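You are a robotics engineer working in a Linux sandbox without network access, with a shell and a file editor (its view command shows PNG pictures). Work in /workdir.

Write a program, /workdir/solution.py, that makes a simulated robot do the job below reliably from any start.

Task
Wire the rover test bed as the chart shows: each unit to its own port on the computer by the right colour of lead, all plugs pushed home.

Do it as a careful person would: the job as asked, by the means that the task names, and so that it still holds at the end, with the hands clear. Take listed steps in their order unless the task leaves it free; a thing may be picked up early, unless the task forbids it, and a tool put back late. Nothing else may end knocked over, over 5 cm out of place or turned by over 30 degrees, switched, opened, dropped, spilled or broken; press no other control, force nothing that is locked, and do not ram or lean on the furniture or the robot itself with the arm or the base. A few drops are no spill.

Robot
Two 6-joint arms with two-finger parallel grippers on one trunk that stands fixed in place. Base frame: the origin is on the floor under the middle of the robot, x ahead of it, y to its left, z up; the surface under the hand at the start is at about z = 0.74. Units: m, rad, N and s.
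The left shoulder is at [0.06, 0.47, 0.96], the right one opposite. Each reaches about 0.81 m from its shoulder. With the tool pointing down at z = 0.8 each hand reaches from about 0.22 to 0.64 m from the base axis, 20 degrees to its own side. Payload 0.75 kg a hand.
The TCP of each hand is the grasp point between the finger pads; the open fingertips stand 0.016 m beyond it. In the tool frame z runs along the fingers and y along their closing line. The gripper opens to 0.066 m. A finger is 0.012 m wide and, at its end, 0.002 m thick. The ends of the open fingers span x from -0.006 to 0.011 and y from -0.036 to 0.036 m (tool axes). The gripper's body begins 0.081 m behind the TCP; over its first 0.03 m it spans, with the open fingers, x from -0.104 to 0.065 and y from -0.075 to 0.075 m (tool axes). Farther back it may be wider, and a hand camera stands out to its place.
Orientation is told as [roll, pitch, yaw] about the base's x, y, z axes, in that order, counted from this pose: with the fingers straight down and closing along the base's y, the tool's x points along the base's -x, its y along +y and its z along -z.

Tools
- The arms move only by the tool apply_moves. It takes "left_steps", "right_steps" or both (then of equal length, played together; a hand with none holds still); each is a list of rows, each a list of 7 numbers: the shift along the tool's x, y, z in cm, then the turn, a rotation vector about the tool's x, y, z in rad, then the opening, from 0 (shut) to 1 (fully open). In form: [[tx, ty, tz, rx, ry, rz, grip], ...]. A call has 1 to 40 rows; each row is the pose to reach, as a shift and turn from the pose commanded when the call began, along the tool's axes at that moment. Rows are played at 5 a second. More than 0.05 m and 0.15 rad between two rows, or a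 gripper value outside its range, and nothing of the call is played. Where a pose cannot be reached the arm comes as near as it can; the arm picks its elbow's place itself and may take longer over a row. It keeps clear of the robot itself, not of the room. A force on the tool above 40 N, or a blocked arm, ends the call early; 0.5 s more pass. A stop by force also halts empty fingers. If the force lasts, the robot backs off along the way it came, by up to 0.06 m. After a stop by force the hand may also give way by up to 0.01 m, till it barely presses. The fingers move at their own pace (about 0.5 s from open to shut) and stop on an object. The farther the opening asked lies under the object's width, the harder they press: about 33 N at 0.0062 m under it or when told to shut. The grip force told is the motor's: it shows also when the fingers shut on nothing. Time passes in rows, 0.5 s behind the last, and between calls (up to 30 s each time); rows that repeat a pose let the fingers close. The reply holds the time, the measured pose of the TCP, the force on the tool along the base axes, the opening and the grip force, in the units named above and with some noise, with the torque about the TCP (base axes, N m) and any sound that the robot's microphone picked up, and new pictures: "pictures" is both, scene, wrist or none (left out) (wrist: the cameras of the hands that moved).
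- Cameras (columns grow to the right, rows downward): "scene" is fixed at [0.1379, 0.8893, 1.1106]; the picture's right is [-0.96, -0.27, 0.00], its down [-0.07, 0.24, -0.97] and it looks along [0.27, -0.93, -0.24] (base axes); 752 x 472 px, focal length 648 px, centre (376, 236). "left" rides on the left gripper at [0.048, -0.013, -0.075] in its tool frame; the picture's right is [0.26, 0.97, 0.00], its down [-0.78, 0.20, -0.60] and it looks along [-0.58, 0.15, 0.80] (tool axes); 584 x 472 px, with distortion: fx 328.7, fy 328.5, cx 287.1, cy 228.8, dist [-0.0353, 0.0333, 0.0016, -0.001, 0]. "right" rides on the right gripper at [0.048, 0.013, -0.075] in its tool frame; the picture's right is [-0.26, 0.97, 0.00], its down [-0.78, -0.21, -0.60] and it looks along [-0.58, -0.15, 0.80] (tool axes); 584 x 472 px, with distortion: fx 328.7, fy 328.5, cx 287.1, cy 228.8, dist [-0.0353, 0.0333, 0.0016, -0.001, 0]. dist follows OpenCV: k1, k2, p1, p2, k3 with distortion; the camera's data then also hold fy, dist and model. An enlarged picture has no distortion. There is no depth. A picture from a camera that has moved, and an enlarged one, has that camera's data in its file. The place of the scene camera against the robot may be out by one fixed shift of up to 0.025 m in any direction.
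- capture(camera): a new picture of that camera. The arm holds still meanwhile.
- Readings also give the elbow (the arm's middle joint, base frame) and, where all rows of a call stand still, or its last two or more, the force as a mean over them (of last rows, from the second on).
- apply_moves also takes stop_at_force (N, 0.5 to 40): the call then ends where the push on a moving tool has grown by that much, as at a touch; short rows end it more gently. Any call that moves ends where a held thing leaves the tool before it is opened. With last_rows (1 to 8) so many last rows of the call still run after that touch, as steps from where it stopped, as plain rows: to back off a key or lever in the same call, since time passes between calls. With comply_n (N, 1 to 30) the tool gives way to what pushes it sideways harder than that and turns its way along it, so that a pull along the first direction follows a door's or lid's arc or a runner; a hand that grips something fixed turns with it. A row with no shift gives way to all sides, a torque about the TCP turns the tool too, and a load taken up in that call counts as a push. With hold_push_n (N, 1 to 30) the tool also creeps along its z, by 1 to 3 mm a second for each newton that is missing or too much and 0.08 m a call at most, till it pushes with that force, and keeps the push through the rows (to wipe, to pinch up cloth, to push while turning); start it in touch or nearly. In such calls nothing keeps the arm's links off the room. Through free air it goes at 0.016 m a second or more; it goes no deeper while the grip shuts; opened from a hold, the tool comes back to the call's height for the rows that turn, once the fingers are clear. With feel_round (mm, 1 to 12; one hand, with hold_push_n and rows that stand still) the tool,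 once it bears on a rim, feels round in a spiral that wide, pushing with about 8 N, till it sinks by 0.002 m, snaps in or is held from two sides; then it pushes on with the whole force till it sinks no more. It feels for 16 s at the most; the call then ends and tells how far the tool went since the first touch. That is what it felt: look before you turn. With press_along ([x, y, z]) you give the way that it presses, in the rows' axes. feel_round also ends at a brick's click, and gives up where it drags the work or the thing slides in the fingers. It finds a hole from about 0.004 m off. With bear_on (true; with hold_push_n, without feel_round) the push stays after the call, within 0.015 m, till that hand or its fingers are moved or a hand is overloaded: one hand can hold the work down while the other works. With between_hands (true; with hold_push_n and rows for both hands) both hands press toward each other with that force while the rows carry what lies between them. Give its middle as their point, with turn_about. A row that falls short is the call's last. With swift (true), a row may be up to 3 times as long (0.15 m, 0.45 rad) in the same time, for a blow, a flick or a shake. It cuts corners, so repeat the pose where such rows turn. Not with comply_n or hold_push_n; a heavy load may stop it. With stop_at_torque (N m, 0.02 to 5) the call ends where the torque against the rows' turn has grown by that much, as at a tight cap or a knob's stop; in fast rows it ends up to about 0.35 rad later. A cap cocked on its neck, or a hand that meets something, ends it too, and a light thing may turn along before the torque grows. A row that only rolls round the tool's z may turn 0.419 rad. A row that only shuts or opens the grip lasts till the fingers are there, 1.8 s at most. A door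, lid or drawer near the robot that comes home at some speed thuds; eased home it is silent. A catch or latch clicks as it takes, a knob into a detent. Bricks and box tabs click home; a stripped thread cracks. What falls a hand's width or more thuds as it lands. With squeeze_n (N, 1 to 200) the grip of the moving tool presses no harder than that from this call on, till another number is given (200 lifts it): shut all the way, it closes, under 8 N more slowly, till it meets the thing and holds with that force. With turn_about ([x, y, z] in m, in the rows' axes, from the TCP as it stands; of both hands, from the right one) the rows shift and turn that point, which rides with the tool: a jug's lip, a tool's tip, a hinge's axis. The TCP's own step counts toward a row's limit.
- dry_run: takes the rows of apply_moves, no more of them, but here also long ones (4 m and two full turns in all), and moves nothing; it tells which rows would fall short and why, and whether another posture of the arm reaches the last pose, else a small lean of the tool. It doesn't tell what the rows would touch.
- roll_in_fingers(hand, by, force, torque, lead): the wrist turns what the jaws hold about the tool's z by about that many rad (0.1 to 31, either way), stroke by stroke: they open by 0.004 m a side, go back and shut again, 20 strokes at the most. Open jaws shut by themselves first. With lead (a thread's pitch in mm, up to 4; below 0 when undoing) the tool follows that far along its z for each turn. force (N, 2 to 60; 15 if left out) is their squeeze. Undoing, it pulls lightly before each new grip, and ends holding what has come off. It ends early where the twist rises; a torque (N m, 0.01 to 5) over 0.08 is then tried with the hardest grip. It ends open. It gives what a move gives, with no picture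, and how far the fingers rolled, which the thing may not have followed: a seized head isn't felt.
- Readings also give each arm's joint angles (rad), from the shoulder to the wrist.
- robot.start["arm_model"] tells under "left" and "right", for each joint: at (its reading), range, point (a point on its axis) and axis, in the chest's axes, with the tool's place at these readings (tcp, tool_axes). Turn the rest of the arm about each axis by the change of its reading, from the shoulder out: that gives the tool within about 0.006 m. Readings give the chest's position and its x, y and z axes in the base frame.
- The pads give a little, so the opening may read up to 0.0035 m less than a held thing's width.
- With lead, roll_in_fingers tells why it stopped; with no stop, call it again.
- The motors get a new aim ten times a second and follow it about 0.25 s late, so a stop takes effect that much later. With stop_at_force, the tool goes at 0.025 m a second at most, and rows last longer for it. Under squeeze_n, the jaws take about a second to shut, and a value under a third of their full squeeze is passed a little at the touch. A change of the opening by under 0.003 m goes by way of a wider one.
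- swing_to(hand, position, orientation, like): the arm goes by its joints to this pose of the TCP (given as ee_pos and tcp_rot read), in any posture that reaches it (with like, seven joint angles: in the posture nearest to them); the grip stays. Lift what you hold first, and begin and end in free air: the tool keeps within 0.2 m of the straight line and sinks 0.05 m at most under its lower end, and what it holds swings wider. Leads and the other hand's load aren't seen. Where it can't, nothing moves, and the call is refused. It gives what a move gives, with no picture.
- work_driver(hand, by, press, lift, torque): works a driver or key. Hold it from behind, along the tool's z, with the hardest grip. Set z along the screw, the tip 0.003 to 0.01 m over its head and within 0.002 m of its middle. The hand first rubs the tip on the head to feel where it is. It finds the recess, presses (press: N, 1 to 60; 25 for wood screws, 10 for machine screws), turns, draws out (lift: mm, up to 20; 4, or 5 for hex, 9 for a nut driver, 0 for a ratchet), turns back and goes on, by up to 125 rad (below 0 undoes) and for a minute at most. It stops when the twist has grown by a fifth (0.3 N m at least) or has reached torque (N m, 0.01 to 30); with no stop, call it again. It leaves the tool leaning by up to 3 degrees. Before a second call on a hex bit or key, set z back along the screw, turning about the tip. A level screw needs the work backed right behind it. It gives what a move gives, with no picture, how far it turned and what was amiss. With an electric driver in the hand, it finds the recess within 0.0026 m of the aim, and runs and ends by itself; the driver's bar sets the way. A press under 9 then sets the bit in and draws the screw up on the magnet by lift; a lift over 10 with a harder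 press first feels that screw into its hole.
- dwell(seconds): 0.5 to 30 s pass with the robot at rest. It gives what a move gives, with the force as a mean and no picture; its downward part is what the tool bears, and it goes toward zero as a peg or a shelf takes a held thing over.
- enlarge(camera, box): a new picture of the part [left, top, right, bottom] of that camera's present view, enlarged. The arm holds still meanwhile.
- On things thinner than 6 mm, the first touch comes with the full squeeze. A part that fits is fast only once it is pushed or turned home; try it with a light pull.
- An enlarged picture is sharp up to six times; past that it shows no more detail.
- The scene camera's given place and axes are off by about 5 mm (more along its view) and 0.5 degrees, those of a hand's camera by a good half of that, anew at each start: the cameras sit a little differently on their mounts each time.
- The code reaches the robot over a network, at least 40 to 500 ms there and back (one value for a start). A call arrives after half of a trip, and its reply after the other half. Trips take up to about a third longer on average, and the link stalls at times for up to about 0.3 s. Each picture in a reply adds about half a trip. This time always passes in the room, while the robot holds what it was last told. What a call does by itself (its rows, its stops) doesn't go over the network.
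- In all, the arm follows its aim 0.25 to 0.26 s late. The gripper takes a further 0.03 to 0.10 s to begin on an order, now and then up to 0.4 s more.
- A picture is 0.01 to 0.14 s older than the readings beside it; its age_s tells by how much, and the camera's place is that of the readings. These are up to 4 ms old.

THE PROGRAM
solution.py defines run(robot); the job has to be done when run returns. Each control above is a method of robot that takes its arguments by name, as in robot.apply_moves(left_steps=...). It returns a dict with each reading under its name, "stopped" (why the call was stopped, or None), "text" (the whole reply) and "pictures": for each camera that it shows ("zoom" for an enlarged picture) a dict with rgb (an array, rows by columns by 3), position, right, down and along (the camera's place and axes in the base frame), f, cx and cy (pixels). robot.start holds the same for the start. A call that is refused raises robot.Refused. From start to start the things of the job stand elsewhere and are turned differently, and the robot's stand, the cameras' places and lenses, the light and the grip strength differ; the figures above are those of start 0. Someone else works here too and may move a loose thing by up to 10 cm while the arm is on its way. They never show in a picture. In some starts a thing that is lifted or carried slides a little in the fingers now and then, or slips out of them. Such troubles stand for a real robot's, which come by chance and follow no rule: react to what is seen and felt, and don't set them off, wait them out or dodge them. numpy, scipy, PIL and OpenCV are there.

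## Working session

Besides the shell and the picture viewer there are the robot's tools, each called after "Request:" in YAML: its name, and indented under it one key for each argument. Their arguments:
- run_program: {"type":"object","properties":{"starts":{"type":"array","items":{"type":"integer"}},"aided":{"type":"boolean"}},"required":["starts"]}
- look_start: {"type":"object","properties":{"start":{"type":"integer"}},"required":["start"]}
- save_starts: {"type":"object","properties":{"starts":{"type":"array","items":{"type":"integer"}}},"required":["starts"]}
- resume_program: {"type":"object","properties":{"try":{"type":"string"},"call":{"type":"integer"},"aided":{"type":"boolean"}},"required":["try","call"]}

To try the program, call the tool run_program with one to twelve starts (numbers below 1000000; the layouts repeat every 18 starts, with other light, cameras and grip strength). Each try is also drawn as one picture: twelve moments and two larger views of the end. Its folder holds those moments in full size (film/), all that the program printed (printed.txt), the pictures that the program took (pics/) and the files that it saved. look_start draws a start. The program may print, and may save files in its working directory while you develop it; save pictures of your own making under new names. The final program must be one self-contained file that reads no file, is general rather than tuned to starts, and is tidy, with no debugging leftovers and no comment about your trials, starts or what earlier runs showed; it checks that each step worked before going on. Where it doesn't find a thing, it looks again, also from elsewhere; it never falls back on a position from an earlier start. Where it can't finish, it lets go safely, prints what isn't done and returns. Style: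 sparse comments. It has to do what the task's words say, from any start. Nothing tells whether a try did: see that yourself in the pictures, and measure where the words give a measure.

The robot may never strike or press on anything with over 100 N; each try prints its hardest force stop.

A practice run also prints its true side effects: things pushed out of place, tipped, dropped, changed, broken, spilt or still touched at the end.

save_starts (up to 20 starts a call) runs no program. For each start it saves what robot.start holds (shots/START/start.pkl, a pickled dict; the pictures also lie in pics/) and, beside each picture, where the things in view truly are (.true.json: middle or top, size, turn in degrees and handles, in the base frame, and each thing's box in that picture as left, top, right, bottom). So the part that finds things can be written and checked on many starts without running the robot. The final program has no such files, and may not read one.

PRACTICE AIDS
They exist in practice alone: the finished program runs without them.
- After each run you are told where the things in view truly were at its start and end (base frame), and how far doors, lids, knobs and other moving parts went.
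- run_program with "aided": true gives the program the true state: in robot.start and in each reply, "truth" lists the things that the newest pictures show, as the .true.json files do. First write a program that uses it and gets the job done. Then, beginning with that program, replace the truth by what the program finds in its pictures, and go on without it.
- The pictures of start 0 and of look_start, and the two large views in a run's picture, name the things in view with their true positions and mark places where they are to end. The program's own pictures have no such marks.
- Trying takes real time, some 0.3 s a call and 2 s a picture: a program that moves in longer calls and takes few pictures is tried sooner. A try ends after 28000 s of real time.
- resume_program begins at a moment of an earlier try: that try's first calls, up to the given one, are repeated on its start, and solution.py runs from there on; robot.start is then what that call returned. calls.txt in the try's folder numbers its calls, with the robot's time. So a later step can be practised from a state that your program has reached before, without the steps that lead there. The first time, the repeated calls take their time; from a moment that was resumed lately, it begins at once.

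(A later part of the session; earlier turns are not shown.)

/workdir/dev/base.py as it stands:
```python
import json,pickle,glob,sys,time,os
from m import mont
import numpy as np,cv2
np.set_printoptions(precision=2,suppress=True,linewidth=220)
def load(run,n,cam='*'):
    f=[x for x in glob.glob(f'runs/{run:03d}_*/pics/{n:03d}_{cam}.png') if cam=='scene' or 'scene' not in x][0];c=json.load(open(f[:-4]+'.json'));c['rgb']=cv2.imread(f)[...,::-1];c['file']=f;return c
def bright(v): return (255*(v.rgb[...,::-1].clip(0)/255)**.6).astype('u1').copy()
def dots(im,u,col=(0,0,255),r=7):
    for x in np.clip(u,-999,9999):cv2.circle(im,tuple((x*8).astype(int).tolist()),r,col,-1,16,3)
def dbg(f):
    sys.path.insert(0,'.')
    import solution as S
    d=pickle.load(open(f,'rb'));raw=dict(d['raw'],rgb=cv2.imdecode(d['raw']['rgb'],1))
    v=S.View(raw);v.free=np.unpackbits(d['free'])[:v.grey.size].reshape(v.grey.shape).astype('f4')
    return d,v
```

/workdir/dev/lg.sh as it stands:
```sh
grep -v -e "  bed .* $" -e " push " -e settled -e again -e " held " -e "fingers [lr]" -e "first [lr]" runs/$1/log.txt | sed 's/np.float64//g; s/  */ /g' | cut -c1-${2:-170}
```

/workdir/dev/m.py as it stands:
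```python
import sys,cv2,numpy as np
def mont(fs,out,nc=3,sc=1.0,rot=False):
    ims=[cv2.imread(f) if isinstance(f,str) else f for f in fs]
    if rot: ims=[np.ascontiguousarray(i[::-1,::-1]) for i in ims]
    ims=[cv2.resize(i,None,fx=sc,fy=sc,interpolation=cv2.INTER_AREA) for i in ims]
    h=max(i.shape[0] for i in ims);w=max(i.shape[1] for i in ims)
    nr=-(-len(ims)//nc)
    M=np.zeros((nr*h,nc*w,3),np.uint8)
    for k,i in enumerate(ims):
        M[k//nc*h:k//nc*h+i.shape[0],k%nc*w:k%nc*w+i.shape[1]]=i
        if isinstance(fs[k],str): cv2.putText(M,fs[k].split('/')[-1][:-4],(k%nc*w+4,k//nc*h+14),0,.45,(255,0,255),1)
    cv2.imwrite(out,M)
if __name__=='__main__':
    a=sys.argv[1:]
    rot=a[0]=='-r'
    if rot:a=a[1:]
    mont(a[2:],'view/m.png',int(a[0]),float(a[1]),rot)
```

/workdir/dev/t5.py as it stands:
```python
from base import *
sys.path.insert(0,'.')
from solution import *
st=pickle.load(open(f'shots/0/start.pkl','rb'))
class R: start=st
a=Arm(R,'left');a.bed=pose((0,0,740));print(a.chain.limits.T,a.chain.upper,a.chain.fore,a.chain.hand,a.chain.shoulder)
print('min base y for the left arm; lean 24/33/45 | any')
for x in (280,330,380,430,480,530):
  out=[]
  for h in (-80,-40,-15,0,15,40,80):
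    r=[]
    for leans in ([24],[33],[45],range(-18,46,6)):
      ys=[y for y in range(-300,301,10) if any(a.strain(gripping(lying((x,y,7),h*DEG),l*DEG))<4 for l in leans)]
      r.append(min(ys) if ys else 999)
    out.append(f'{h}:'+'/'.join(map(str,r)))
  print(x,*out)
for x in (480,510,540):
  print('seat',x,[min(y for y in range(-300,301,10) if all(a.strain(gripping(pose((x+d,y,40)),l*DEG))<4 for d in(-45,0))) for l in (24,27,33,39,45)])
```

```bash
cd /workdir; sh dev/lg.sh 017_start4 150 | grep -v -e hover -e near | head -120
```

```text
 survey 38.80 r(-88,222,9) r(-66,92,7) b(-45,-135,-2) b(-37,-10,-11) y(-144,143,-1) y(-143,14,0) g(-122,-212,38) g(-201,-106,42) []
 order {'red': 20.0, 'blue': 6.4, 'yellow': 5.1, 'green': 27.3} y14>-180:4.2 b-10>180:4.1 y143>-69:9.0 b-135>69:9.0
 plan yellow MOTOR -180 left 1.24 18.00 [-143.3 14. 6.7 -1.3 0.9 0.2] [-86. -60. 7. 0. 0. 0.]
 parting 0 [4.0, 4.0, 4.0, 4.0, 0.0]
 parted [ 2. -0.2 0.4] [ 2. -0.2 0.4]
 grip [ 0.6 0.1 -1. ] 15.80 [ 2.6 -4.5 0.2]
#13 caught [0 0 0]
 survey 74.40 r(-89,222,10) r(-66,92,5) b(-48,-140,-3) b(-37,-11,-10) y(-142,143,26) y(-88,-58,1) g(-124,-216,37) g(-202,-110,41) []
 order {'red': 19.7, 'blue': 6.8, 'yellow': 14.1, 'green': 33.6} b-11>180:4.2 b-140>69:9.0 y-58>-180:4.2 b-11>69:14.0
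 plan blue CAMERA 180 left 0.06 30.00 [-36.8 -10.6 7. -5.2 0.7 -10.2] None
 grip [ 0.6 -0.2 -1.5] 15.80 [ 0.5 -0.4 -0.2]
 tow 180.00 [ -68.1 -119.9 7.2 0. 0. -60.9] [5.3 6.5 6.8 6.9 6.2 6.4 7.3 8.3]
 survey 128.40 r(-67,88,11) r(-89,222,9) b(-61,-121,-53) y(-86,-41,-6) y(-141,141,25) g(-123,-215,37) g(-201,-110,42) []
 order {'red': 9.3, 'blue': 1.0, 'yellow': 17.7, 'green': 14.0} b-121>69:0.0 r88>23:4.0 r222>295:4.0 g-110>-23:4.0
 plan blue CAMERA 69 left 0.00 33.00 [ -61.3 -120.5 6.8 1.8 2.2 -52.8] None
 grip [ 1. 0.9 -0.4] 16.20 [-5.1 6.4 2.5]
 survey 175.00 r(-66,97,7) r(-90,223,9) y(-147,150,19) y(-100,84,43) g(-122,-215,36) g(-201,-109,42) []
 order {'red': 11.2, 'yellow': 1.3, 'green': 0.0} g-109>-23:4.0 g-215>-295:4.0 y84>-180:4.2 y150>-69:9.0
 plan green RADIO -23 right 1.13 18.00 [-200.7 -109.2 6.8 9. 4.4 41.7] [-151. -90. 7. 0. 0. 0.]
 grip [-1. 0.9 -0.2] 15.80 [-1.6 -1.9 0.6]
 survey 211.00 r(-90,223,9) r(-66,98,7) y(-147,150,19) y(-100,84,44) g(-119,-211,18) g(-151,-91,-1) []
 order {'red': 11.1, 'yellow': 3.0, 'green': -6.0} g-211>-295:4.0 g-91>-23:4.0 y84>-180:4.2 y150>-69:9.0
 plan green RADIO -295 right 0.02 33.00 [-119.5 -210.6 7. 8.3 1.2 17.8] None
 grip [-0.6 0.4 -0.5] 15.80 [-2.8 -3.1 2. ]
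 tow -295.00 [-151.5 -91.5 7.2 0. 0. -1.2] [0. 0.3 0.5 5.8 6. 6.3 6.6 6.9]
 survey 264.80 r(-90,223,9) r(-66,98,7) y(-147,150,18) y(-100,84,43) g(-152,-84,54) []
 order {'red': 11.1, 'yellow': 3.0, 'green': -6.0} g-84>-23:0.0 y84>-180:4.2 y150>-69:9.0 r223>295:4.0
 plan green RADIO -23 right 0.86 18.00 [-151.7 -83.6 6.8 3.9 2.3 53.6] [-116. -90. 7. 0. 0. 0.]
 grip [ 0.7 -0.6 -0.2] 16.00 [-2.9 -3.4 1.6]
 survey 302.00 r(-89,223,9) r(-66,97,7) y(-147,150,18) y(-99,84,43) g(-115,-82,40) []
 order {'red': 11.2, 'yellow': 2.9, 'green': -6.0} g-82>-23:0.0 y84>-180:4.2 y150>-69:9.0 r223>295:4.0
 plan green RADIO -23 right 1.11 30.00 [-115.5 -82. 6.9 0.6 0.6 39.5] [-61. -60. 7. 0. 0. 0.]
 grip [ 0.1 0.9 -0.5] 15.80 [-1.5 -2.7 1.4]
 survey 339.40 r(-89,223,9) r(-65,97,7) y(-99,84,44) y(-146,150,19) g(-61,-51,39) []
 order {'red': 11.2, 'yellow': 12.0, 'green': -6.0} g-51>-23:0.0 r223>295:4.0 r97>23:4.0 y84>-180:4.2
 plan green RADIO -23 right 0.81 30.00 [-61.1 -50.7 6.8 1.3 -2.9 39.4] [-61. -60. 7. 0. 0. 0.]
 grip [ 0. -0.7 -2.8] 15.80 [ 6.4 7.3 -0.5]
 survey 380.60 r(-89,223,9) r(-65,97,7) y(-146,150,18) y(-99,83,44) g(-63,-51,39) []
 order {'red': 11.2, 'yellow': 2.0, 'green': -6.0} g-51>-23:0.0 y83>-180:4.2 y150>-69:9.0 r97>23:4.0
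 plan green RADIO -23 right 0.80 30.00 [-63. -51.2 6.8 0.9 -3.1 39. ] [-61. -60. 7. 0. 0. 0.]
 grip [ 0.2 0. -0.7] 15.80 [3.6 3.7 0.7]
 survey 420.30 r(-89,223,9) r(-65,97,7) y(-146,150,19) y(-99,83,44) g(-59,-49,37) []
 order {'red': 11.2, 'yellow': 12.0, 'green': -6.0} g-49>-23:0.0 r223>295:4.0 r97>23:4.0 y83>-180:4.2
 plan green RADIO -23 right 0.78 36.00 [-59.2 -49.4 6.7 0.7 -2.9 37.4] [-61. -60. 7. 0. 0. 0.]
 grip [ 0.2 -1.5 -2.4] 15.80 [3.5 5.2 0.3]
 survey 462.10 r(-89,223,9) r(-65,97,7) y(-146,150,19) y(-99,83,44) g(-62,-50,39) []
 order {'red': 11.3, 'yellow': 2.0, 'green': -6.0} g-50>-23:0.0 y83>-180:4.2 y150>-69:9.0 r223>295:4.0
 plan green RADIO -23 right 0.81 30.00 [-61.9 -49.7 6.7 1.1 -3.4 38.8] [-61. -60. 7. 0. 0. 0.]
 grip [ 1.1 0.8 -0.8] 15.80 [-4.3 -5.4 1.9]
 survey 500.50 r(-89,222,9) r(-65,97,7) y(-146,149,19) y(-99,83,43) g(-58,-50,37) []
 order {'red': 11.3, 'yellow': 12.0, 'green': -6.0} g-50>-23:0.0 r222>295:4.0 r97>23:4.0 y83>-180:4.2
 plan green RADIO -23 right 0.80 36.00 [-58.3 -50. 6.8 0.8 -3.3 37.2] [-61. -60. 7. 0. 0. 0.]
 grip [-0.4 -0.4 -0.3] 15.80 [3.8 5.5 0.4]
 survey 542.50 r(-89,222,9) r(-65,97,7) y(-146,149,18) y(-99,83,43) g(-61,-54,36) []
 order {'red': 11.3, 'yellow': 3.0, 'green': -6.0} g-54>-23:0.0 y83>-180:4.2 y149>-69:9.0 r97>23:4.0
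 plan green RADIO -23 right 0.76 36.00 [-61. -54.4 6.8 0.5 -2.2 36.1] [-61. -60. 7. 0. 0. 0.]
 grip [ 0.4 0.2 -0.4] 15.80 [-3.9 -4. 3. ]
 survey 579.70 r(-89,222,9) r(-65,97,7) y(-146,149,18) y(-99,83,43) g(-61,-54,36) []
 order {'red': 11.3, 'yellow': 3.0, 'green': -6.0} g-54>-23:0.0 y83>-180:4.2 y149>-69:9.0 r97>23:4.0
 plan green RADIO -23 right 0.75 36.00 [-61.2 -53.6 6.8 0.5 -2.2 35.9] [-61. -60. 7. 0. 0. 0.]
 grip [-0.3 0.3 -0.8] 15.80 [-2.9 -3.5 2.4]
 survey 617.10 r(-89,222,9) r(-65,97,7) y(-146,149,18) y(-99,83,43) g(-59,-52,40) []
 order {'red': 11.3, 'yellow': 13.0, 'green': -6.0} g-52>-23:0.0 r222>295:4.0 r97>23:4.0 y83>-180:4.2
 plan green RADIO -23 right 0.80 36.00 [-59.2 -51.6 6.8 0.9 -2.1 39.6] [-61. -60. 7. 0. 0. 0.]
 grip [ 0.5 -1. -0. ] 15.80 [-4.6 -6.1 2.6]
 survey 654.70 r(-89,222,9) r(-65,97,7) y(-146,149,19) y(-99,83,43) g(-61,-54,35) []
 order {'red': 11.3, 'yellow': 3.0, 'green': -6.0} g-54>-23:0.0 y83>-180:4.2 y149>-69:9.0 r222>295:4.0
 plan green RADIO -23 right 0.75 36.00 [-60.6 -53.5 6.7 0.7 -2.7 35.3] [-61. -60. 7. 0. 0. 0.]
 grip [ 0.5 -0.7 -1.1] 16.00 [ 0.5 -0.2 0.3]
 survey 698.00 r(-89,222,9) r(-65,96,7) y(-146,149,19) y(-98,83,43) g(-61,-51,37) []
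 order {'red': 11.3, 'yellow': 12.0, 'green': -6.0} g-51>-23:0.0 r222>295:4.0 r96>23:4.0 y83>-180:4.2
 plan green RADIO -23 right 0.75 36.00 [-60.6 -51.3 6.7 0.4 -2. 36.6] [-61. -60. 7. 0. 0. 0.]
 grip [ 0.7 -0. -0.1] 15.80 [1.2 2.7 0.8]
 survey 738.90 r(-89,222,9) r(-65,96,7) y(-146,149,18) y(-98,83,43) g(-60,-54,36) []
 order {'red': 11.3, 'yellow': 13.0, 'green': -6.0} g-54>-23:0.0 r222>295:4.0 r96>23:4.0 y83>-180:4.2
 plan green RADIO -23 right 0.75 36.00 [-60.3 -54. 6.8 0.5 -2. 36.3] [-61. -60. 7. 0. 0. 0.]
 grip [1.3 1.5 2. ] 15.80 [2.1 2. 1.4]
 survey 781.60 r(-88,222,9) r(-65,96,7) y(-146,149,18) y(-99,83,43) g(-61,-55,35) []
 order {'red': 11.3, 'yellow': 3.0, 'green': -6.0} g-55>-23:0.0 y83>-180:4.2 y149>-69:9.0 r222>295:4.0
 plan green RADIO -23 right 0.75 36.00 [-60.6 -54.7 6.9 0.5 -2.6 34.8] [-61. -60. 7. 0. 0. 0.]
 grip [ 0.5 -0.3 -0.8] 15.80 [-3.3 -2.2 1.9]
 survey 820.90 r(-88,222,9) r(-64,96,7) y(-146,149,19) y(-99,82,43) g(-59,-53,35) []
 order {'red': 11.3, 'yellow': 13.0, 'green': -6.0} g-53>-23:0.0 r96>23:4.0 r222>295:4.0 y82>-180:4.2
 plan green RADIO -23 right 0.76 36.00 [-59. -53.3 6.8 0.6 -2.8 35.1] [-61. -60. 7. 0. 0. 0.]
 grip [ 0.5 -0.4 -0.8] 15.80 [ 3.5 5.3 -0.5]
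 survey 863.00 r(-88,222,9) r(-64,96,7) y(-146,149,19) y(-98,82,43) g(-62,-52,36) []
 order {'red': 11.3, 'yellow': 3.0, 'green': -6.0} g-52>-23:0.0 y82>-180:4.2 y149>-69:9.0 r222>295:4.0
 plan green RADIO -23 right 0.74 36.00 [-62.1 -52.2 6.6 1.1 -2.1 36. ] [-61. -60. 7. 0. 0. 0.]
 grip [ 0.4 -0.3 -0.9] 15.80 [-3.3 -4.7 3.1]
 survey 901.90 r(-88,222,9) r(-64,96,7) y(-146,149,19) y(-98,82,44) g(-60,-53,36) []
 order {'red': 11.3, 'yellow': 13.0, 'green': -6.0} g-53>-23:0.0 r96>23:4.0 r222>295:4.0 y82>-180:4.2
 plan green RADIO -23 right 0.75 36.00 [-60.4 -52.6 6.7 0.6 -2.5 35.7] [-61. -60. 7. 0. 0. 0.]
 grip [ 0.2 1.3 -0.3] 15.80 [-0.8 -0.1 -0.1]
 survey 942.60 r(-88,222,9) r(-64,96,7) y(-146,149,19) y(-98,82,43) g(-62,-52,36) []
 order {'red': 11.3, 'yellow': 3.0, 'green': -6.0} g-52>-23:0.0 y82>-180:4.2 y149>-69:9.0 r222>295:4.0
 plan green RADIO -23 right 0.74 36.00 [-61.5 -52. 6.6 0.9 -2.1 36.2] [-61. -60. 7. 0. 0. 0.]
 grip [ 0.1 -0.1 -0.7] 15.80 [-3.1 -4.7 2.3]
 survey 981.50 r(-88,222,9) r(-65,96,7) y(-146,149,19) y(-98,82,43) g(-57,-49,38) []
 order {'red': 11.3, 'yellow': 12.0, 'green': -6.0} g-49>-23:0.0 r96>23:4.0 r222>295:4.0 y82>-180:4.2
 plan green RADIO -23 right 0.77 36.00 [-57.3 -49.5 6.8 0.8 -2. 37.8] [-61. -60. 7. 0. 0. 0.]
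 grip [-0.8 1.5 -0.9] 16.00 [-4.8 -6.1 2.6]
 survey 1020.00 r(-88,222,9) r(-65,96,7) y(-146,149,19) y(-98,82,43) g(-60,-51,36) []
 order {'red': 11.3, 'yellow': 12.0, 'green': -6.0} g-51>-23:0.0 r96>23:4.0 r222>295:4.0 y82>-180:4.2
 plan green RADIO -23 right 0.78 36.00 [-59.8 -51.1 6.7 1.1 -3.4 36.2] [-61. -60. 7. 0. 0. 0.]
 grip [0.2 0.5 0. ] 15.80 [0.7 0.5 1. ]
 survey 1059.10 r(-88,222,9) r(-64,96,7) y(-146,149,19) y(-98,82,43) g(-58,-52,35) []
 order {'red': 11.3, 'yellow': 13.0, 'green': -6.0} g-52>-23:0.0 r96>23:4.0 r222>295:4.0 y82>-180:4.2
 plan green RADIO -23 right 0.76 36.00 [-57.9 -52.2 6.8 0.7 -3.2 35. ] [-61. -60. 7. 0. 0. 0.]
 grip [ 1.3 1.1 -0.2] 15.80 [-5.8 -5.8 3.3]
 survey 1098.30 r(-88,222,9) r(-65,96,7) y(-146,149,19) y(-98,82,43) g(-58,-51,36) []
 order {'red': 11.3, 'yellow': 12.0, 'green': -6.0} g-51>-23:0.0 r96>23:4.0 r222>295:4.0 y82>-180:4.2
 plan green RADIO -23 right 0.77 36.00 [-57.7 -51. 6.8 0.7 -2.9 36.4] [-61. -60. 7. 0. 0. 0.]
 grip [ 0.5 0.4 -0.6] 15.80 [-2.9 -4. 2.8]
 survey 1136.30 r(-88,222,9) r(-64,96,7) y(-146,149,18) y(-98,82,44) g(-61,-55,35) []
 order {'red': 11.3, 'yellow': 3.0, 'green': -6.0} g-55>-23:0.0 y82>-180:4.2 y149>-69:9.0 r222>295:4.0
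 plan green RADIO -23 right 0.77 36.00 [-60.9 -55. 6.8 0.8 -3.4 35.1] [-61. -60. 7. 0. 0. 0.]
 grip [ 0.1 -0.5 0.3] 16.00 [-4.1 -6.1 2.7]
 survey 1175.20 r(-88,222,9) r(-64,96,7) y(-146,149,19) y(-98,82,43) g(-59,-53,36) []
 order {'red': 11.3, 'yellow': 13.0, 'green': -6.0} g-53>-23:0.0 r96>23:4.0 r222>295:4.0 y82>-180:4.2
 plan green RADIO -23 right 0.77 36.00 [-59.1 -53.2 6.9 0.6 -2.8 36.4] [-61. -60. 7. 0. 0. 0.]
```

```bash
cd /workdir; python3 dev/t5.py; for s in 3 6 9; do echo == $s; sh dev/lg.sh 017_start$s 170 | grep -v -e hover -e near -e order -e " tow" | tail -42; done
```

```text
[[-3.1 -1.8  0.  -3.1 -1.8 -3.1]
 [ 3.1  1.2  3.1  3.1  2.2  3.1]] 305.8345631219598 299.98414958127375 199.73317200705546 [ 60.1 470.  960.1]
min base y for the left arm; lean 24/33/45 | any
280 -80:-160/-190/-210/-210 -40:999/999/999/-100 -15:999/999/999/-90 0:-100/999/999/-100 15:999/999/999/-80 40:999/999/999/-90 80:10/40/80/-140
330 -80:-140/-170/-190/-190 -40:-130/-160/999/-160 -15:-110/-120/999/-120 0:-90/-90/-90/-90 15:-60/-60/999/-60 40:-20/-10/999/-60 80:30/60/100/-110
380 -80:-110/-140/-170/-160 -40:-110/-140/-160/-150 -15:-90/-100/-110/-110 0:-70/-70/-70/-80 15:-40/-40/-30/-40 40:0/10/30/-30 80:50/90/130/-80
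430 -80:-80/-110/-130/-130 -40:-80/-110/-140/-130 -15:-60/-80/-90/-90 0:-40/-50/-60/-60 15:-20/-20/-20/-20 40:20/40/60/10 80:90/120/160/-40
480 -80:-40/-70/-90/-90 -40:-50/-80/-110/-100 -15:-30/-50/-70/-70 0:-10/-20/-30/-30 15:10/10/10/10 40:60/70/80/50 80:130/160/200/0
530 -80:20/-10/-40/-30 -40:-10/-40/-70/-70 -15:10/-20/-40/-30 0:30/10/0/0 15:50/40/40/40 40:100/100/120/100 80:180/210/260/60
seat 480 [-30, -30, -40, -50, -50]
seat 510 [-10, -10, -20, -30, -40]
seat 540 [20, 10, 0, -10, -20]
== 3
 plan yellow MOTOR -180 left 0.78 18.00 [-117.1 -94.2 6.6 -3.3 -3.3 -21.7] [-116. -90. 7. 0. 0. 0.]
 grip [-0.2 0.1 -0.6] 19.90 [-0.8 0.4 -0.3]
 TROUBLE the fingers did not close on the yellow plug alone
 survey 351.80 r(-155,243,33) r(-179,347,27) y(-115,-96,-23) g(-113,73,36) g(-187,-226,-44) []
 plan yellow MOTOR -180 left 0.78 18.00 [-115. -95.8 6.2 -3.5 -2.6 -22.8] [ -61. -120. 7. 0. 0. 0.]
 PULL FREE [-47.4 16. 0. ]
 grip [1.9 0. 1.2] 0.00 [1.4 4. 9.5]
 survey 376.50 r(-155,242,33) r(-179,347,27) y(-115,-110,-24) g(-112,73,36) g(-188,-226,-46) []
 plan yellow MOTOR -180 left 0.96 30.00 [-115.3 -109.8 6.9 -0.1 -0.1 -24.2] [ -61. -150. 7. 0. 0. 0.]
 grip [ 0.1 -1.4 -0.3] 16.10 [-3.5 5.1 2. ]
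 survey 403.10 r(-155,242,33) r(-180,347,29) y(-57,-154,-11) g(-109,72,33) g(-188,-226,-45) []
 plan yellow MOTOR -180 right 0.00 33.00 [ -57. -153.8 6.9 0.8 0.4 -11. ] None
 grip [0.4 0.6 1. ] 16.10 [-0.3 -0.3 2. ]
 survey 445.00 r(-153,242,32) r(-177,346,26) g(-100,55,28) g(-187,-226,-46) []
 plan green RADIO -23 left 0.00 33.00 [-99.9 55.1 6.6 -0.5 0.4 27.8] None
 grip [ 0. -1. -0.2] 16.10 [-2.9 4.5 2.5]
 survey 485.30 r(-155,243,33) r(-179,347,27) g(-186,-223,-63) []
 plan green RADIO -295 right 0.00 33.00 [-185.6 -223.1 6.4 1.6 -2.5 -63.2] None
#91 no bed
 grip [-0. -0.8 -0.5] 16.10 [1.4 3.3 0.4]
 survey 528.00 r(-158,244,33) r(-180,347,26) []
 plan red POWER 23 left 0.00 33.00 [-157.7 243.9 6.8 -1.4 -0.4 32.6] None
 grip [-0.1 -1.1 -0.9] 16.10 [-3. 1.9 2.3]
 survey 567.80 r(-174,307,83) []
 plan red BATTERY 295 left 0.78 45.00 [-174.4 307.4 7. -6.5 -7.7 82.8] None
#107 no bed
 grip [ 0.9 -0.5 0.4] 16.10 [ 1.2 -0.3 0.5]
 survey 618.60 []
#116 inspect POWER left 71 0.93 [-0.6 -0. -0.2 -1.5 3. -1.3]
#118 inspect RADIO left 72 0.97 [-0.8 -0.1 0. -2. 2.3 1. ]
#120 inspect CAMERA left 74 0.97 [-1.5 -0.1 0.1 -3.2 4. 1.5]
#122 inspect DRIVE left 73 0.99 [-3.1 0.1 -0. -2.6 0.7 -4.5]
 grip [ 1.1 0.1 -1. ] 16.10 [ 4.4 -5.7 -0.3]
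 survey 671.40 []
#133 inspect POWER left 74 0.97 [-0.8 0.1 0. -1.8 3. -1.4]
#135 inspect RADIO left 73 0.99 [-0.8 -0.1 0. -2.2 1.7 1.2]
#137 inspect CAMERA left 74 0.96 [-1.5 -0.1 0.1 -3. 3.6 1.4]
#139 inspect DRIVE left 74 0.97 [-0.3 -0.1 -0.3 -1.2 2. -1. ]
#141 inspect CAMERA left 78 1.00 [-0.8 0.1 -0.3 1.2 2. 1.9]
#143 inspect MOTOR right 74 1.00 [-1.1 -0.1 0. 1. 2.5 1.1]
#145 inspect BATTERY left 78 1.00 [-0.5 0. -0.3 0.4 2. 0.3]
#147 inspect RADIO right 48 1.00 [-1.5 0.1 0.1 0.6 4.9 -2. ]
== 6
 NOSNAP
 survey 192.50 r(-34,259,3) r(-22,128,2) y(-119,53,-32) y(-156,71,36) g(-95,-351,-13) g(-65,-223,-8) []
 plan yellow MOTOR -180 left 1.37 18.00 [-118.6 53.2 6.9 0.7 1.9 -32.3] [-86. 0. 7. 0. 0. 0.]
 parting 6 [4.0, 4.0, 4.0, 1.6, 1.0]
 parted [ 0.9 -1.1 -0.4] [ 1.6 2.2 -0.5]
 grip [-0.1 -0.6 -1. ] 16.00 [ 2.7 -0.9 -0.1]
#42 caught [0 0 0]
 survey 231.80 r(-33,259,3) r(-22,126,-3) y(-83,-3,-1) y(-156,51,85) g(-95,-351,-13) g(-64,-223,-8) []
 plan yellow MOTOR -180 right 0.00 33.00 [-83.4 -3.1 7. 0.3 -0.3 -0.5] None
 grip [-0.9 0.6 -0.2] 16.00 [ 0.8 2.7 -0.3]
 EXTRA yellow [((0.3682039054800629), array([-133. , 45.7, 6.6, -3. , -6.7, 84.6])), ((0.011169136175832373), array([ -97.9, -210.3, 7.1, -1.7, -1.4, 173.4])), ((-0.01215
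 survey 275.40 r(-38,262,4) r(-28,131,0) y(-130,47,84) g(-63,-225,-13) g(-94,-351,-13) []
 plan yellow DRIVE -69 right 0.00 33.00 [-129.8 47.4 6.9 -2.4 -1.9 83.9] None
 parting 0 [0.0, 0.0, 0.0, 0.0, 0.0]
 parted [ 1.2 0.7 -0.9] [ 1.2 0.7 -0.9]
 grip [ 1.3 -0. -0.6] 16.00 [-4.3 -5.5 1.9]
#55 caught [0 0 0]
 EXTRA yellow [((-0.04265627519462073), array([ -97.7, -208. , 6.9, -0.5, -0.5, 169.1]))]
 survey 328.10 r(-37,261,3) r(-28,129,-2) g(-62,-224,-13) g(-94,-351,-14) []
 plan red POWER 23 left 0.00 33.00 [-27.6 129.3 7. -7.9 0.2 -1.9] None
 grip [ 0.3 -0.5 -0.2] 16.00 [-3.6 3. 3.6]
 EXTRA yellow [((0.13844349803524608), array([ -91.4, -218.4, 6.8, -0.7, -0.7, 167. ]))]
 survey 369.60 r(-32,259,27) g(-61,-223,-13) g(-92,-350,-13) []
 plan red BATTERY 295 left 0.35 42.00 [-31.5 259.3 6.9 -6.5 -1.6 27.1] None
 grip [-0.4 0.4 0.5] 16.00 [-1.8 2.4 2.5]
 EXTRA yellow [((0.014656180280324449), array([-105.7, -220.6, 6.9, -1.9, -1.5, 175.8]))]
 survey 418.40 g(-62,-224,-13) g(-93,-350,-13) []
 plan green RADIO -23 right 0.00 33.00 [ -61.9 -223.5 6.4 1.1 0.8 -13.2] None
 grip [-0.1 0.3 -0.8] 16.00 [-0.2 0.4 1.7]
 survey 464.00 g(-102,-308,-65) []
 plan green RADIO -295 right 0.01 33.00 [-102. -307.9 6.5 3.9 -5.9 -64.4] None
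#86 no bed
 grip [ 0.2 -0.1 0.4] 16.00 [-0.1 1.3 2.2]
 survey 507.20 []
#95 inspect POWER left 74 0.97 [-0.6 0. 0. -2.6 1.7 -1.8]
#97 inspect RADIO left 67 0.86 [-0.9 -0.1 0. 0.5 0.3 2.2]
#99 inspect CAMERA left 75 0.97 [-0.9 0. 0. -3.9 2.3 -0.1]
#101 inspect DRIVE right 74 0.99 [-0.7 -0.1 0. 0.7 1.6 1.8]
#103 inspect CAMERA left 76 0.99 [-1.3 -0. -0.1 -1.9 2.7 -1.3]
#105 inspect MOTOR right 76 1.00 [-0.7 -0.1 0. 0.6 2. 0.8]
#107 inspect BATTERY left 76 1.00 [-0.6 -0. 0. 0.4 1.6 0.3]
#109 inspect RADIO right 54 0.96 [-0.8 -0. -0.2 0.5 2.8 -1.1]
== 9
 parted [-2.1 -0.7 -1. ] [-2.1 -0.7 -1. ]
 grip [ 0.1 -0.6 0.1] 15.80 [-1.5 -1.4 1.1]
#61 caught [0 0 0]
 survey 304.00 b(-74,-172,-17) b(-116,32,14) g(-49,-305,34) g(22,-412,38) []
 plan blue CAMERA 180 left 0.00 33.00 [-115.7 32. 7.1 0. -0.5 14.1] None
 parting 0 [4.0, 4.0, 4.0, 4.0, 4.0]
 parted [ 0.6 -0.1 0.6] [ 0.6 -0.1 0.6]
 grip [-0.5 -0.9 -0.2] 15.80 [-4.6 6.8 2.3]
#66 caught [0 0 0]
 TROUBLE the plug does not sit well in the fingers
 survey 340.60 b(-78,185,25) b(-100,-104,-55) g(-52,-304,28) g(18,-407,56) []
 plan blue CAMERA 69 left 0.00 33.00 [-100.4 -103.8 7. -0.3 -0.2 -55. ] None
 grip [-0.3 1.5 -2. ] 15.80 [ 3.9 -5. 0.1]
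#79 inspect MOTOR right 2 0.03 [-1. -0.1 -0. 0. -1.3 3.3]
 survey 380.10 b(-77,178,9) y(-62,-19,20) g(-53,-303,31) g(22,-410,31) []
 plan blue CAMERA 180 left 0.00 33.00 [-76.5 177.8 6.7 0.2 1.7 9.1] None
 grip [-0. 0.5 -0. ] 15.80 [ 4.5 -3.8 -0.5]
 survey 416.40 y(-62,-21,18) g(-52,-304,26) g(21,-410,39) []
 plan yellow MOTOR -180 right 0.00 33.00 [-62.4 -21.1 7.1 -0.6 1.7 17.8] None
 grip [-1.3 -0.3 -0.3] 15.80 [-4. -5.6 2.1]
 survey 450.70 g(-58,-291,27) g(15,-395,30) []
 plan green RADIO -23 right 0.42 24.00 [ -58.4 -290.7 7. -3.4 5. 27.2] None
 grip [ 0.2 -0.1 -0.7] 15.80 [2.9 1. 0.8]
 NOSNAP
 survey 503.10 g(-73,-257,-43) []
 plan green RADIO -295 right 0.31 24.00 [ -72.5 -257.1 6.7 4.2 -2.8 -43.4] None
 grip [-0.8 -0.4 -0.5] 16.20 [2.5 1.9 0. ]
 survey 546.00 []
#117 inspect POWER left 63 0.83 [-0.5 -0.3 -0.3 1.3 2.5 -2.1]
#119 inspect RADIO right 74 1.00 [-1.3 -0.1 0. 1.3 1.4 4.3]
#121 inspect CAMERA left 69 0.95 [-0.7 0. 0. -1.4 2.5 -0.7]
#123 inspect DRIVE right 75 1.00 [-4.3 0.2 0.2 4.9 1.9 -1.8]
 grip [ 0.3 -0.5 -0.5] 16.20 [-6.1 -2.8 4.4]
 survey 590.80 []
#134 inspect POWER left 63 0.83 [-0.5 -0.1 -0.1 1.4 2.3 -1.8]
#136 inspect RADIO right 73 0.99 [-1.2 -0.2 0. 1.2 1.2 5.1]
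#138 inspect CAMERA left 70 0.96 [-0.7 0. 0. -1.2 2.2 -0.4]
#140 inspect DRIVE right 75 1.00 [-0.7 -0.1 0. 2.3 0.6 2.4]
#142 inspect CAMERA left 71 0.93 [-0.8 0. 0. -1.1 3. -0.4]
#144 inspect MOTOR right 75 0.99 [-1.3 0.2 0. 1.1 1.4 -3.6]
#146 inspect BATTERY left 76 1.00 [-0.8 0. 0. -0.5 3.2 0.4]
#148 inspect RADIO right 60 1.00 [-0.5 -0. 0. -0.1 0.1 -0.4]
```

```bash
cd /workdir; sh dev/lg.sh 017_start3 170 | grep -v -e order | head -60; grep -h inspect runs/01[567]*/log.txt | sed 's/.*\[ *//' | awk '{print $1}' | sort -n | uniq -c | tr '\n' ';'
```

```text
 survey 34.50 r(-155,242,32) r(-179,347,28) b(-61,-167,3) b(-68,-41,-5) y(-60,171,-2) y(-86,46,-8) g(-160,-93,-12) g(-186,-221,-13) []
 plan blue CAMERA 180 left 0.36 27.00 [-67.6 -40.6 6.9 -4.5 0.8 -4.5] None
 hover [ 0.4 4.4 -0.5 4.2 -0. 7.6]
#12 near [1.0] 108 [ 0.8 0. 0. -0. 0.3 0.2] [-66.1 -36.3 6.1 -0.3 1.3 3.3]
 grip [-0.1 -0.8 -0.3] 16.10 [-3.4 4.1 2. ]
 tow 180.00 [ -82.4 -122. 7.2 0. 0. -68.9] [5. 5.3 5.5 5.8 6.1 7.4 7.9 8.2]
 survey 69.10 r(-179,347,28) r(-155,242,32) b(-88,-123,-61) y(-88,50,-8) y(-58,175,-2) g(-122,36,21) g(-185,-224,-35) []
 plan yellow MOTOR -180 left 3.76 -6.00 [-88.2 49.5 6.6 -2. 2.6 -7.6] [-63.5 -22. 7. 0. 0. 35. ]
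 hover [ 2.3 -1.8 -0.8 1.8 -7.1 0.1]
 parting 0 [4.0, 4.0, 4.0, 4.0, 4.0]
 parted [1. 2.1 0.7] [1. 2.1 0.7]
#20 near [0.98] 131 [ 0.4 -0.2 -0. -0.1 3.5 0.3] [-85.8 47.2 5.7 -0.6 -1.2 -7.2]
 grip [-0.7 1.4 -0.2] 16.10 [ 0.1 -0.9 1.9]
#21 caught [0 0 0]
 EXTRA yellow [((0.28471662139399656), array([-54.6, 175.1, 7.1, 0.3, -0.2, 13.1])), ((0.28466682370126156), array([-54.5, 175.1, 7. , 0.3, -0.3, 13.1])), ((0.37518226179
 survey 103.70 r(-179,347,28) r(-155,243,33) b(-97,-91,-48) y(-29,-20,15) y(-53,177,15) g(-121,3,2) g(-186,-225,-36) []
 plan yellow MOTOR -180 left 1.61 18.00 [-28.5 -20.5 6.4 -0.6 7.3 15. ] [-151. -90. 7. 0. 0. 0.]
 hover [-1.4 1.7 -0.5 -1.3 -4.5 -6.7]
#25 near [1.0] 109 [-0.4 -0.4 0.1 -0.4 12.1 1.8] [-30.7 -19.7 6.2 -2.9 14.6 10. ]
 grip [ 0.5 -0.6 1.1] 16.10 [ 0.1 -0.5 -0.3]
 survey 134.20 r(-179,347,27) r(-155,242,32) b(-103,-84,-55) y(-148,-90,-16) y(-54,172,37) g(-126,7,4) g(-186,-225,-38) []
 plan yellow MOTOR -180 right 0.65 30.00 [-147.8 -90.3 6.2 -1.5 5.6 -16.1] None
 hover [ 2.2 -1.7 0.4 2.1 -3.2 -0.2]
 parting 0 [4.0, 4.0, 4.0, 4.0, 4.0]
 parted [ 1.7 -0. 0.2] [ 1.7 -0. 0.2]
#29 near [1.0] 118 [ 0.6 0.3 -0.6 0.3 3.4 0.1] [-145.5 -92.4 5.8 0.8 5.6 -16.3]
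 grip [ 0.3 -0.1 1. ] 16.10 [-3. -8.5 0.5]
#30 caught [0 0 0]
 tow -180.00 [-75.1 123.5 7.9 0. 0. 74.2] [0. 0.3 0.5 0.8 1. 1.4 7.2 8. ]
 survey 179.90 r(-157,244,32) r(-180,348,26) b(-105,-81,-55) y(-83,120,54) g(-128,10,5) g(-186,-226,-38) []
 plan yellow DRIVE -69 left 0.00 33.00 [-82.8 119.7 6.7 -0. 1.7 54. ] None
 hover [-0.4 0.2 0.1 0.8 -0.3 0.1]
#38 near [1.0] 101 [ 0.7 -0.2 -0.5 -1.7 -0.5 -0.6] [-82.7 119.9 6.3 -0.5 0.5 53.5]
 grip [ 0.2 -0.9 -0.7] 16.10 [ 1. -2.7 5.4]
 survey 222.20 r(-179,347,27) r(-155,243,33) b(-100,-88,-56) g(-124,5,4) g(-187,-225,-37) []
 plan blue CAMERA 69 left 0.06 30.00 [-100.2 -87.8 6.8 3.2 1.6 -56.2] None
 hover [-1.3 -0.9 -0.4 -1.8 -0.3 0.1]
 parting -6 [4.0, 3.2, 4.0, 0.1, 0.0]
 parted [ 0.7 0. -0.4] [ 0.6 -1. 0.4]
#46 near [1.0] 114 [ 1.5 -0.2 -0. 0. -2.4 -0.2] [-101. -88.5 6.3 0.3 0. -56.2]
 grip [-0.2 0.2 0.1] 16.10 [-3.8 3.6 3. ]
#47 caught [0 0 0]
#55 inspect MOTOR right 4 0.05 [-8.1 -0. -0. -0. -0.6 0.8]
 survey 275.70 r(-179,347,28) r(-156,243,33) y(-159,-88,-64) g(-121,87,42) g(-187,-225,-44) []
 plan yellow MOTOR -180 left 0.96 18.00 [-159.3 -88. 6.7 1.4 -0.8 -64.1] [-116. -90. 7. 0. 0. 0.]
 hover [-2. 1.6 2.2 3.5 5.1 1.2]
#57 near [1.0] 115 [ 2.3 1. -0.8 17. -5.1 2.5] [-156.9 -86.9 8.1 19.7 -12.3 -60.5]
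 grip [ 1.3 -0.2 -0.7] 16.10 [ 2.3 -3.1 0. ]
 survey 303.50 r(-155,242,32) r(-179,346,26) y(-116,-93,-21) g(-113,73,36) g(-188,-225,-45) []
 plan yellow MOTOR -180 left 0.78 18.00 [-116.3 -93.3 6.6 -3. -3. -20.6] [-116. -90. 7. 0. 0. 0.]
 hover [-4.1 -2.3 6.6 4.8 13.3 3.8]
#61 near [0.8, 0.8, 0.81, 1.0, 0.8, 1.0, 0.4] 113 [ 6. 0.2 -3.5 25.4 -9.7 3.7] [-116. -94.8 8.5 28. -4.3 -15.3]
 grip [-1.8 0.6 -1. ] 19.90 [-2.3 6.4 1.4]
 TROUBLE the fingers did not close on the yellow plug alone
 survey 327.70 r(-155,242,32) r(-179,346,26) y(-117,-94,-22) g(-114,74,36) g(-187,-226,-45) []
 plan yellow MOTOR -180 left 0.78 18.00 [-117.1 -94.2 6.6 -3.3 -3.3 -21.7] [-116. -90. 7. 0. 0. 0.]
 hover [-4.4 -2.5 6.8 5.4 13.7 4.5]
#65 near [0.8, 0.8, 0.81, 1.0, 0.81, 1.0, 0.51] 113 [ 6.5 0.5 -3.5 24.9 -9.7 3.4] [-116.7 -95.5 8.7 27.9 -4.3 -16. ]
 grip [-0.2 0.1 -0.6] 19.90 [-0.8 0.4 -0.3]
 TROUBLE the fingers did not close on the yellow plug alone
      1 -8.1;      1 -4.3;      1 -3.1;      1 -3.;      1 -2.9;      1 -2.4;      2 -2.;      2 -1.7;      1 -1.6;      4 -1.5;      1 -1.4;      5 -1.3;      2 -1.2;      3 -1.1;      7 -1.;      7 -0.9;     10 -0.8;      7 -0.7;      7 -0.6;     10 -0.5;      2 -0.4;      6 -0.3;      4 -0.2;      2 -0.;      1 0.;      1 0.3;
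```

```bash
cd /workdir; for s in 6 9; do echo == $s; grep -B14 -A1 TROUBLE runs/017_start$s/log.txt | grep -v -e "  bed " -e order | sed 's/np.float64//g; s/  */ /g' | cut -c1-170; done
```

```text
== 6
 survey 40.80 r(-33,259,3) r(-23,128,-0) b(-29,-141,16) b(-57,-17,12) y(-139,39,26) y(-74,-60,33) g(-94,-350,-13) g(-62,-222,-9) []
 plan blue CAMERA 180 left 0.00 33.00 [-56.5 -17.4 7.1 0.1 0.1 11.9] None
 hover [ 1. 1.1 -0.8 1.6 -0.3 -0.3]
#13 near [0.99] 99 [-0.2 -0.8 0.6 -2. 1. -1.1] [-55.8 -16.9 6.8 -0.3 0.8 10.6]
 grip [ 0.3 -0.7 -0.2] 16.00 [-5.1 7.7 1.8]
 tow 180.00 [ -49.5 -118.4 7. 0. 0. -57.7] [5.7 6.5 6.8 6.6 6. 6.3 6.6 7. ]
#14 held 76 0.72 [-15.1 -0.3 0.9] [ 0.1 -2. -0.6]
#16 held 31 0.35 [-18.8 -1.3 7.7] [ 0.3 28.7 -0.4]
 TROUBLE the plug does not sit well in the fingers
== 9
 push 10 [-0.5 0.2 0. 0.6 -0.1 -0.1] [-12.1 0.6 1.3] 
 push 13 [ 1.5 0.6 -0. 0.6 -0.1 -0.1] [-14.8 -0.4 -0.4] snap
 survey 196.60 r(-90,-48,-88) b(-105,-22,32) b(-77,-171,8) g(-52,-300,35) g(21,-410,39) []
 plan red POWER 23 left 5.84 30.00 [-89.6 -48.4 7. 7.6 -9.7 -87.3] None
#43 NOTFOUND
#44 near [0.39, 1.0, 0.68, 1.0, 0.81, 0.9, 0.8] 47 [10.4 -2.8 10.4 22.6 12.5 2.3] [-93.9 -58.7 16.9 34.6 -16.8 -80.8]
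 hover [10.4 -2.8 10.4 22.6 12.5 2.3]
 parting 12 [4.0, 1.6, 0.0, 0.0, 0.1]
 parted [ 0.2 -1.1 0.7] [-0.8 1.9 -3.1]
#45 near [1.0] 113 [-1.4 -8.8 1.3 -9.1 -1.4 -9.6] [-102.2 -58. 13.2 28. -8.6 -90.9]
 TROUBLE a pose is out of reach
--
 survey 304.00 b(-74,-172,-17) b(-116,32,14) g(-49,-305,34) g(22,-412,38) []
 plan blue CAMERA 180 left 0.00 33.00 [-115.7 32. 7.1 0. -0.5 14.1] None
 hover [ 0.2 1.5 -0.6 1.3 1.1 -1.8]
 parting 0 [4.0, 4.0, 4.0, 4.0, 4.0]
 parted [ 0.6 -0.1 0.6] [ 0.6 -0.1 0.6]
#65 near [1.0] 118 [ 1. -0.5 -0.1 -1.6 -0.1 -0.8] [-114.8 33.2 6.3 -0.4 0.4 11.5]
 grip [-0.5 -0.9 -0.2] 15.80 [-4.6 6.8 2.3]
#66 caught [0 0 0]
 tow 180.00 [ -95.6 -122.6 6.4 0. 0. -74.3] [ 6.1 9.4 8.7 7. 6.9 7.9 10.7 10.7]
#67 held 47 0.52 [-21.2 -1.7 7.5] [-0. 28.5 -0.6]
 TROUBLE the plug does not sit well in the fingers
```

```bash
cd /workdir; python3 dev/m.py 3 0.8 runs/017_start6/dbg/014.jpg runs/017_start6/dbg/016.jpg runs/017_start9/dbg/067.jpg runs/017_start9/dbg/043.jpg runs/017_start3/dbg/061.jpg runs/017_start3/dbg/045.jpg; grep inspect runs/01[567]*/log.txt | grep -e "\[-[23]\." ; cat dev/c_plug.py
```

```text
runs/015_start2/log.txt:#81   inspect RADIO 57 0.70 [-2.9  0.1 -0.1 -0.6 -1.9 -1.8]
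runs/016_start2/log.txt:#134   inspect RADIO right 60 0.79 [-2.   0.1  0.1  0.9  3.  -2.2]
runs/016_start7/log.txt:#117   inspect CAMERA left 74 0.97 [-2.4  0.  -0.1 -1.2  4.9  2. ]
runs/017_start0/log.txt:#94   inspect CAMERA left 71 0.92 [-2.   0.   0.1 -2.6  2.2 -0.5]
runs/017_start1/log.txt:#96   inspect CAMERA left 73 0.99 [-3.  -0.1  0.1 -4.   1.5  2.3]
runs/017_start3/log.txt:#122   inspect DRIVE left 73 0.99 [-3.1  0.1 -0.  -2.6  0.7 -4.5]
# Plug frame: origin in the middle of the body's front, x along the metal tip, z up.
BODY = (-28, -8.5, -7), (0, 8.5, 7)
BOOT = (-40, -3.5, -3.5), (-28, 3.5, 3.5)
TAIL = (-52, -1.8, -3), (-40, 1.8, 1.5)
MIDDLE, REAR = -14 * EX, -40 * EX
TIPS = {"red": (8, 2.8, 2.8), "yellow": (8, 2.8, 2.8), "blue": (11, 6, 4), "green": (7, 6, 2.3)}


def plug_outline(eye, spacing):
    rim = box_outline(eye, *BODY, 2.0, spacing)
    rows = [rim[~through_box(rim[:, :3], eye, (-48, -4.6, -4.6), (-28.6, 4.6, 4.6))]]
    radius = 4.62 + 0.151 * (eye[0] + 28)
    for way in (1, -1):
        angle = np.arctan2(eye[2], eye[1]) + way * np.arccos(np.clip(radius / np.hypot(eye[1], eye[2]), -1, 1))
        out = np.array([0, np.cos(angle), np.sin(angle)])
        side = segment(4.62 * out - 28 * EX, 3.11 * out - 38 * EX, out, STEP, spacing)
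        rows.append(side[~through_box(2 * side[:, :3] - eye, eye, *BODY)])
    return np.vstack(rows)


def turned(plug, turn):
    return plug @ pose(MIDDLE, turn) @ pose(-MIDDLE)


def lying(middle, yaw):
    return pose(middle, yaw * EZ) @ pose(-MIDDLE)


def apart(plug, other):
    return np.linalg.norm(apply(plug, MIDDLE) - apply(other, MIDDLE))


def fit_plug(view, image, free, expected, stiffness, span=0.0, turns=((0, 0, 0),)):
    scale, start = view.f / expected[2, 3], expected
    if span:
        starts = [pose(d * unit(expected[:3, 3])) @ turned(expected, turn) for d in (-4, 0, 4) for turn in turns]
        start = best_shift(view, image, free, plug_outline(inverse(expected)[:3, 3], 1.5), starts, span,
                           max(1.5, span * scale / 14))
    spacing = float(np.clip(4 / scale, 0.6, 1.5))
    return Fit(view, image, free, lambda eye: plug_outline(eye, spacing), start, expected, stiffness,
               (4 + 1.5 * scale, 3 + scale, 3 + scale / 2, 3, 3), 0.12)


def hide_plug(view, free, T, colour, margin):
    length, half_y, half_z = TIPS[colour]
    for box in (BODY, ((0, -half_y, -half_z), (length, half_y, half_z)), ((-50, -4.5, -6), (-28, 4.5, 4.5))):
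        cover(view, free, apply(T, corners(*box)), margin)


def overlap(view, mask, T):
    """How well a plug's picture and the mask agree, from 0 to 1."""
    hulls = [view.project(apply(T, corners(*box))) for box in ((np.add(BODY[0], 0.5), np.add(BODY[1], -0.5)), BOOT, TAIL)]
    middle = apply(T, MIDDLE)
    low, high = (np.clip(view.project(middle) + d * view.f / middle[2], 0, view.size).astype(int) for d in (-36, 36))
    window = np.s_[low[1]:high[1], low[0]:high[0]]
    drawn = np.zeros(mask[window].shape, np.uint8)
    if not drawn.size:
        return 0.0
    for hull in hulls:
        cv2.fillConvexPoly(drawn, cv2.convexHull(((hull - low) * 8).astype(np.int32)), 1, shift=3)
    drawn, free = drawn > 0, view.free[window] > 0.5
    both = (drawn & mask[window] & free).sum()
    return both / (1 + (drawn & free).sum() + 0.5 * (~drawn & mask[window] & free).sum())


def find_plugs(whole, camera, colour):
    """The plugs of a colour that lie on the table, in the bed frame, each with a score."""
    view, tint = whole.only(colour), whole.tint(colour)
    table = np.stack(np.mgrid[-400:120:1.5, -640:640:1.5, 9:10], -1)[:, :, 0]
    pixels = view.project(apply(inverse(camera), table)).astype(np.float32).clip(-99, 9999)
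    own, hidden = ((cv2.remap(image, pixels, None, cv2.INTER_LINEAR) > 0.4).astype(np.uint8)
                   for image in (tint * whole.free, whole.free - view.free))
    from_above = own | hidden & cv2.morphologyEx(own, cv2.MORPH_CLOSE, cv2.getStructuringElement(cv2.MORPH_ELLIPSE, (9, 9)))
    from_above &= (table[..., 0] < -4) | (np.abs(table[..., 1]) > 364)
    thick = cv2.distanceTransform(from_above, cv2.DIST_L2, 5) * 1.5 > 6.5
    count, labels, stats, _ = cv2.connectedComponentsWithStats(thick.astype(np.uint8))
    found, image, mask = [], None, tint > 0.4
    for label in range(1, count):
        middle = table[labels == label].mean(0)
        if stats[label, 4] > 900 or any(through_box(middle, camera[:3, 3], *box) for box in CASES + FITTINGS):
            continue
        image = view.cutout(colour) if image is None else image
        middle += (middle - camera[:3, 3]) * 2 / (camera[2, 3] - 9)
        guesses = [inverse(camera) @ lying(middle, yaw * DEG) @ pose(d * EX)
                   for yaw in range(0, 360, 15) for d in (-6, 1, 8)]
        scores = np.array([overlap(view, mask, T) for T in guesses])
        best = int(scores.argmax())
        reverse = max(np.arange(best + 30, best + 43) % len(guesses), key=scores.item)
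        fits = [fit_plug(view, image, view.free, guesses[k], weights(8, 8, 1, 0.05, 0.05, 0.2)) for k in (best, reverse)]
        fit = max(fits, key=lambda fit: overlap(view, mask, fit.pose) + 0.02 * (camera @ fit.pose)[0, 0])
        score = overlap(view, mask, fit.pose)
        shown = whole.shows(apply(fit.pose, corners((-34, -8, -6), (0, 8, 6)))).mean()
        if score > 0.5 and shown > 0.7 and fit.share > 0.45:
            found.append((score * shown, camera @ fit.pose))
    return found


def refit_plug(whole, camera, plug, colour):
    """The pose of a plug that lies about there, perhaps tilted; None where the picture does not show it."""
    view, image, stiffness = whole.only(colour), whole.cutout(colour), weights(10, 10, 4, 0.15, 0.15, 0.2)
    fits = []
    for span, rolls, turns in ((5, (0,), (0,)), (14, (0, -30, 30, -60, 60, 90), (-18, 0, 18))):
        tilts = [np.array([0, pitch, yaw]) * DEG for pitch in turns for yaw in turns]
        fits += [fit_plug(view, image, view.free, inverse(camera) @ turned(plug, roll * DEG * EX), stiffness, span, tilts)
                 for roll in rolls]
        fit = max(fits, key=lambda fit: fit.share - 0.05 * abs((camera @ fit.pose)[2, 1]) - (fit.count < 30))
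        if fit.share > 0.88:
            break
    trace("  near", [round(f.share, 2) for f in fits], fit.count, offset(inverse(plug) @ camera @ fit.pose) / U, offset(camera @ fit.pose) / U, view=view, fits=[fit], data=dict(colour=colour, camera=camera, plug=plug))
    return camera @ fit.pose if fit.share > 0.6 and fit.count >= 30 else None


def cable_points(view, camera, colour):
    """Where a lead covers the table, in the bed frame."""
    pixels = np.argwhere(view.tint(colour) * view.free > 0.4)[:, ::-1]
    rays = view.rays(pixels) @ camera[:3, :3].T
    rays = rays[rays[:, 2] < -0.2]
    points = camera[:3, 3] + rays * (4 - camera[2, 3]) / rays[:, 2:]
    return np.unique((points[(points[:, 0] < -5) & (np.abs(points[:, 1]) < 600)] / 4).round(), axis=0) * 4
```

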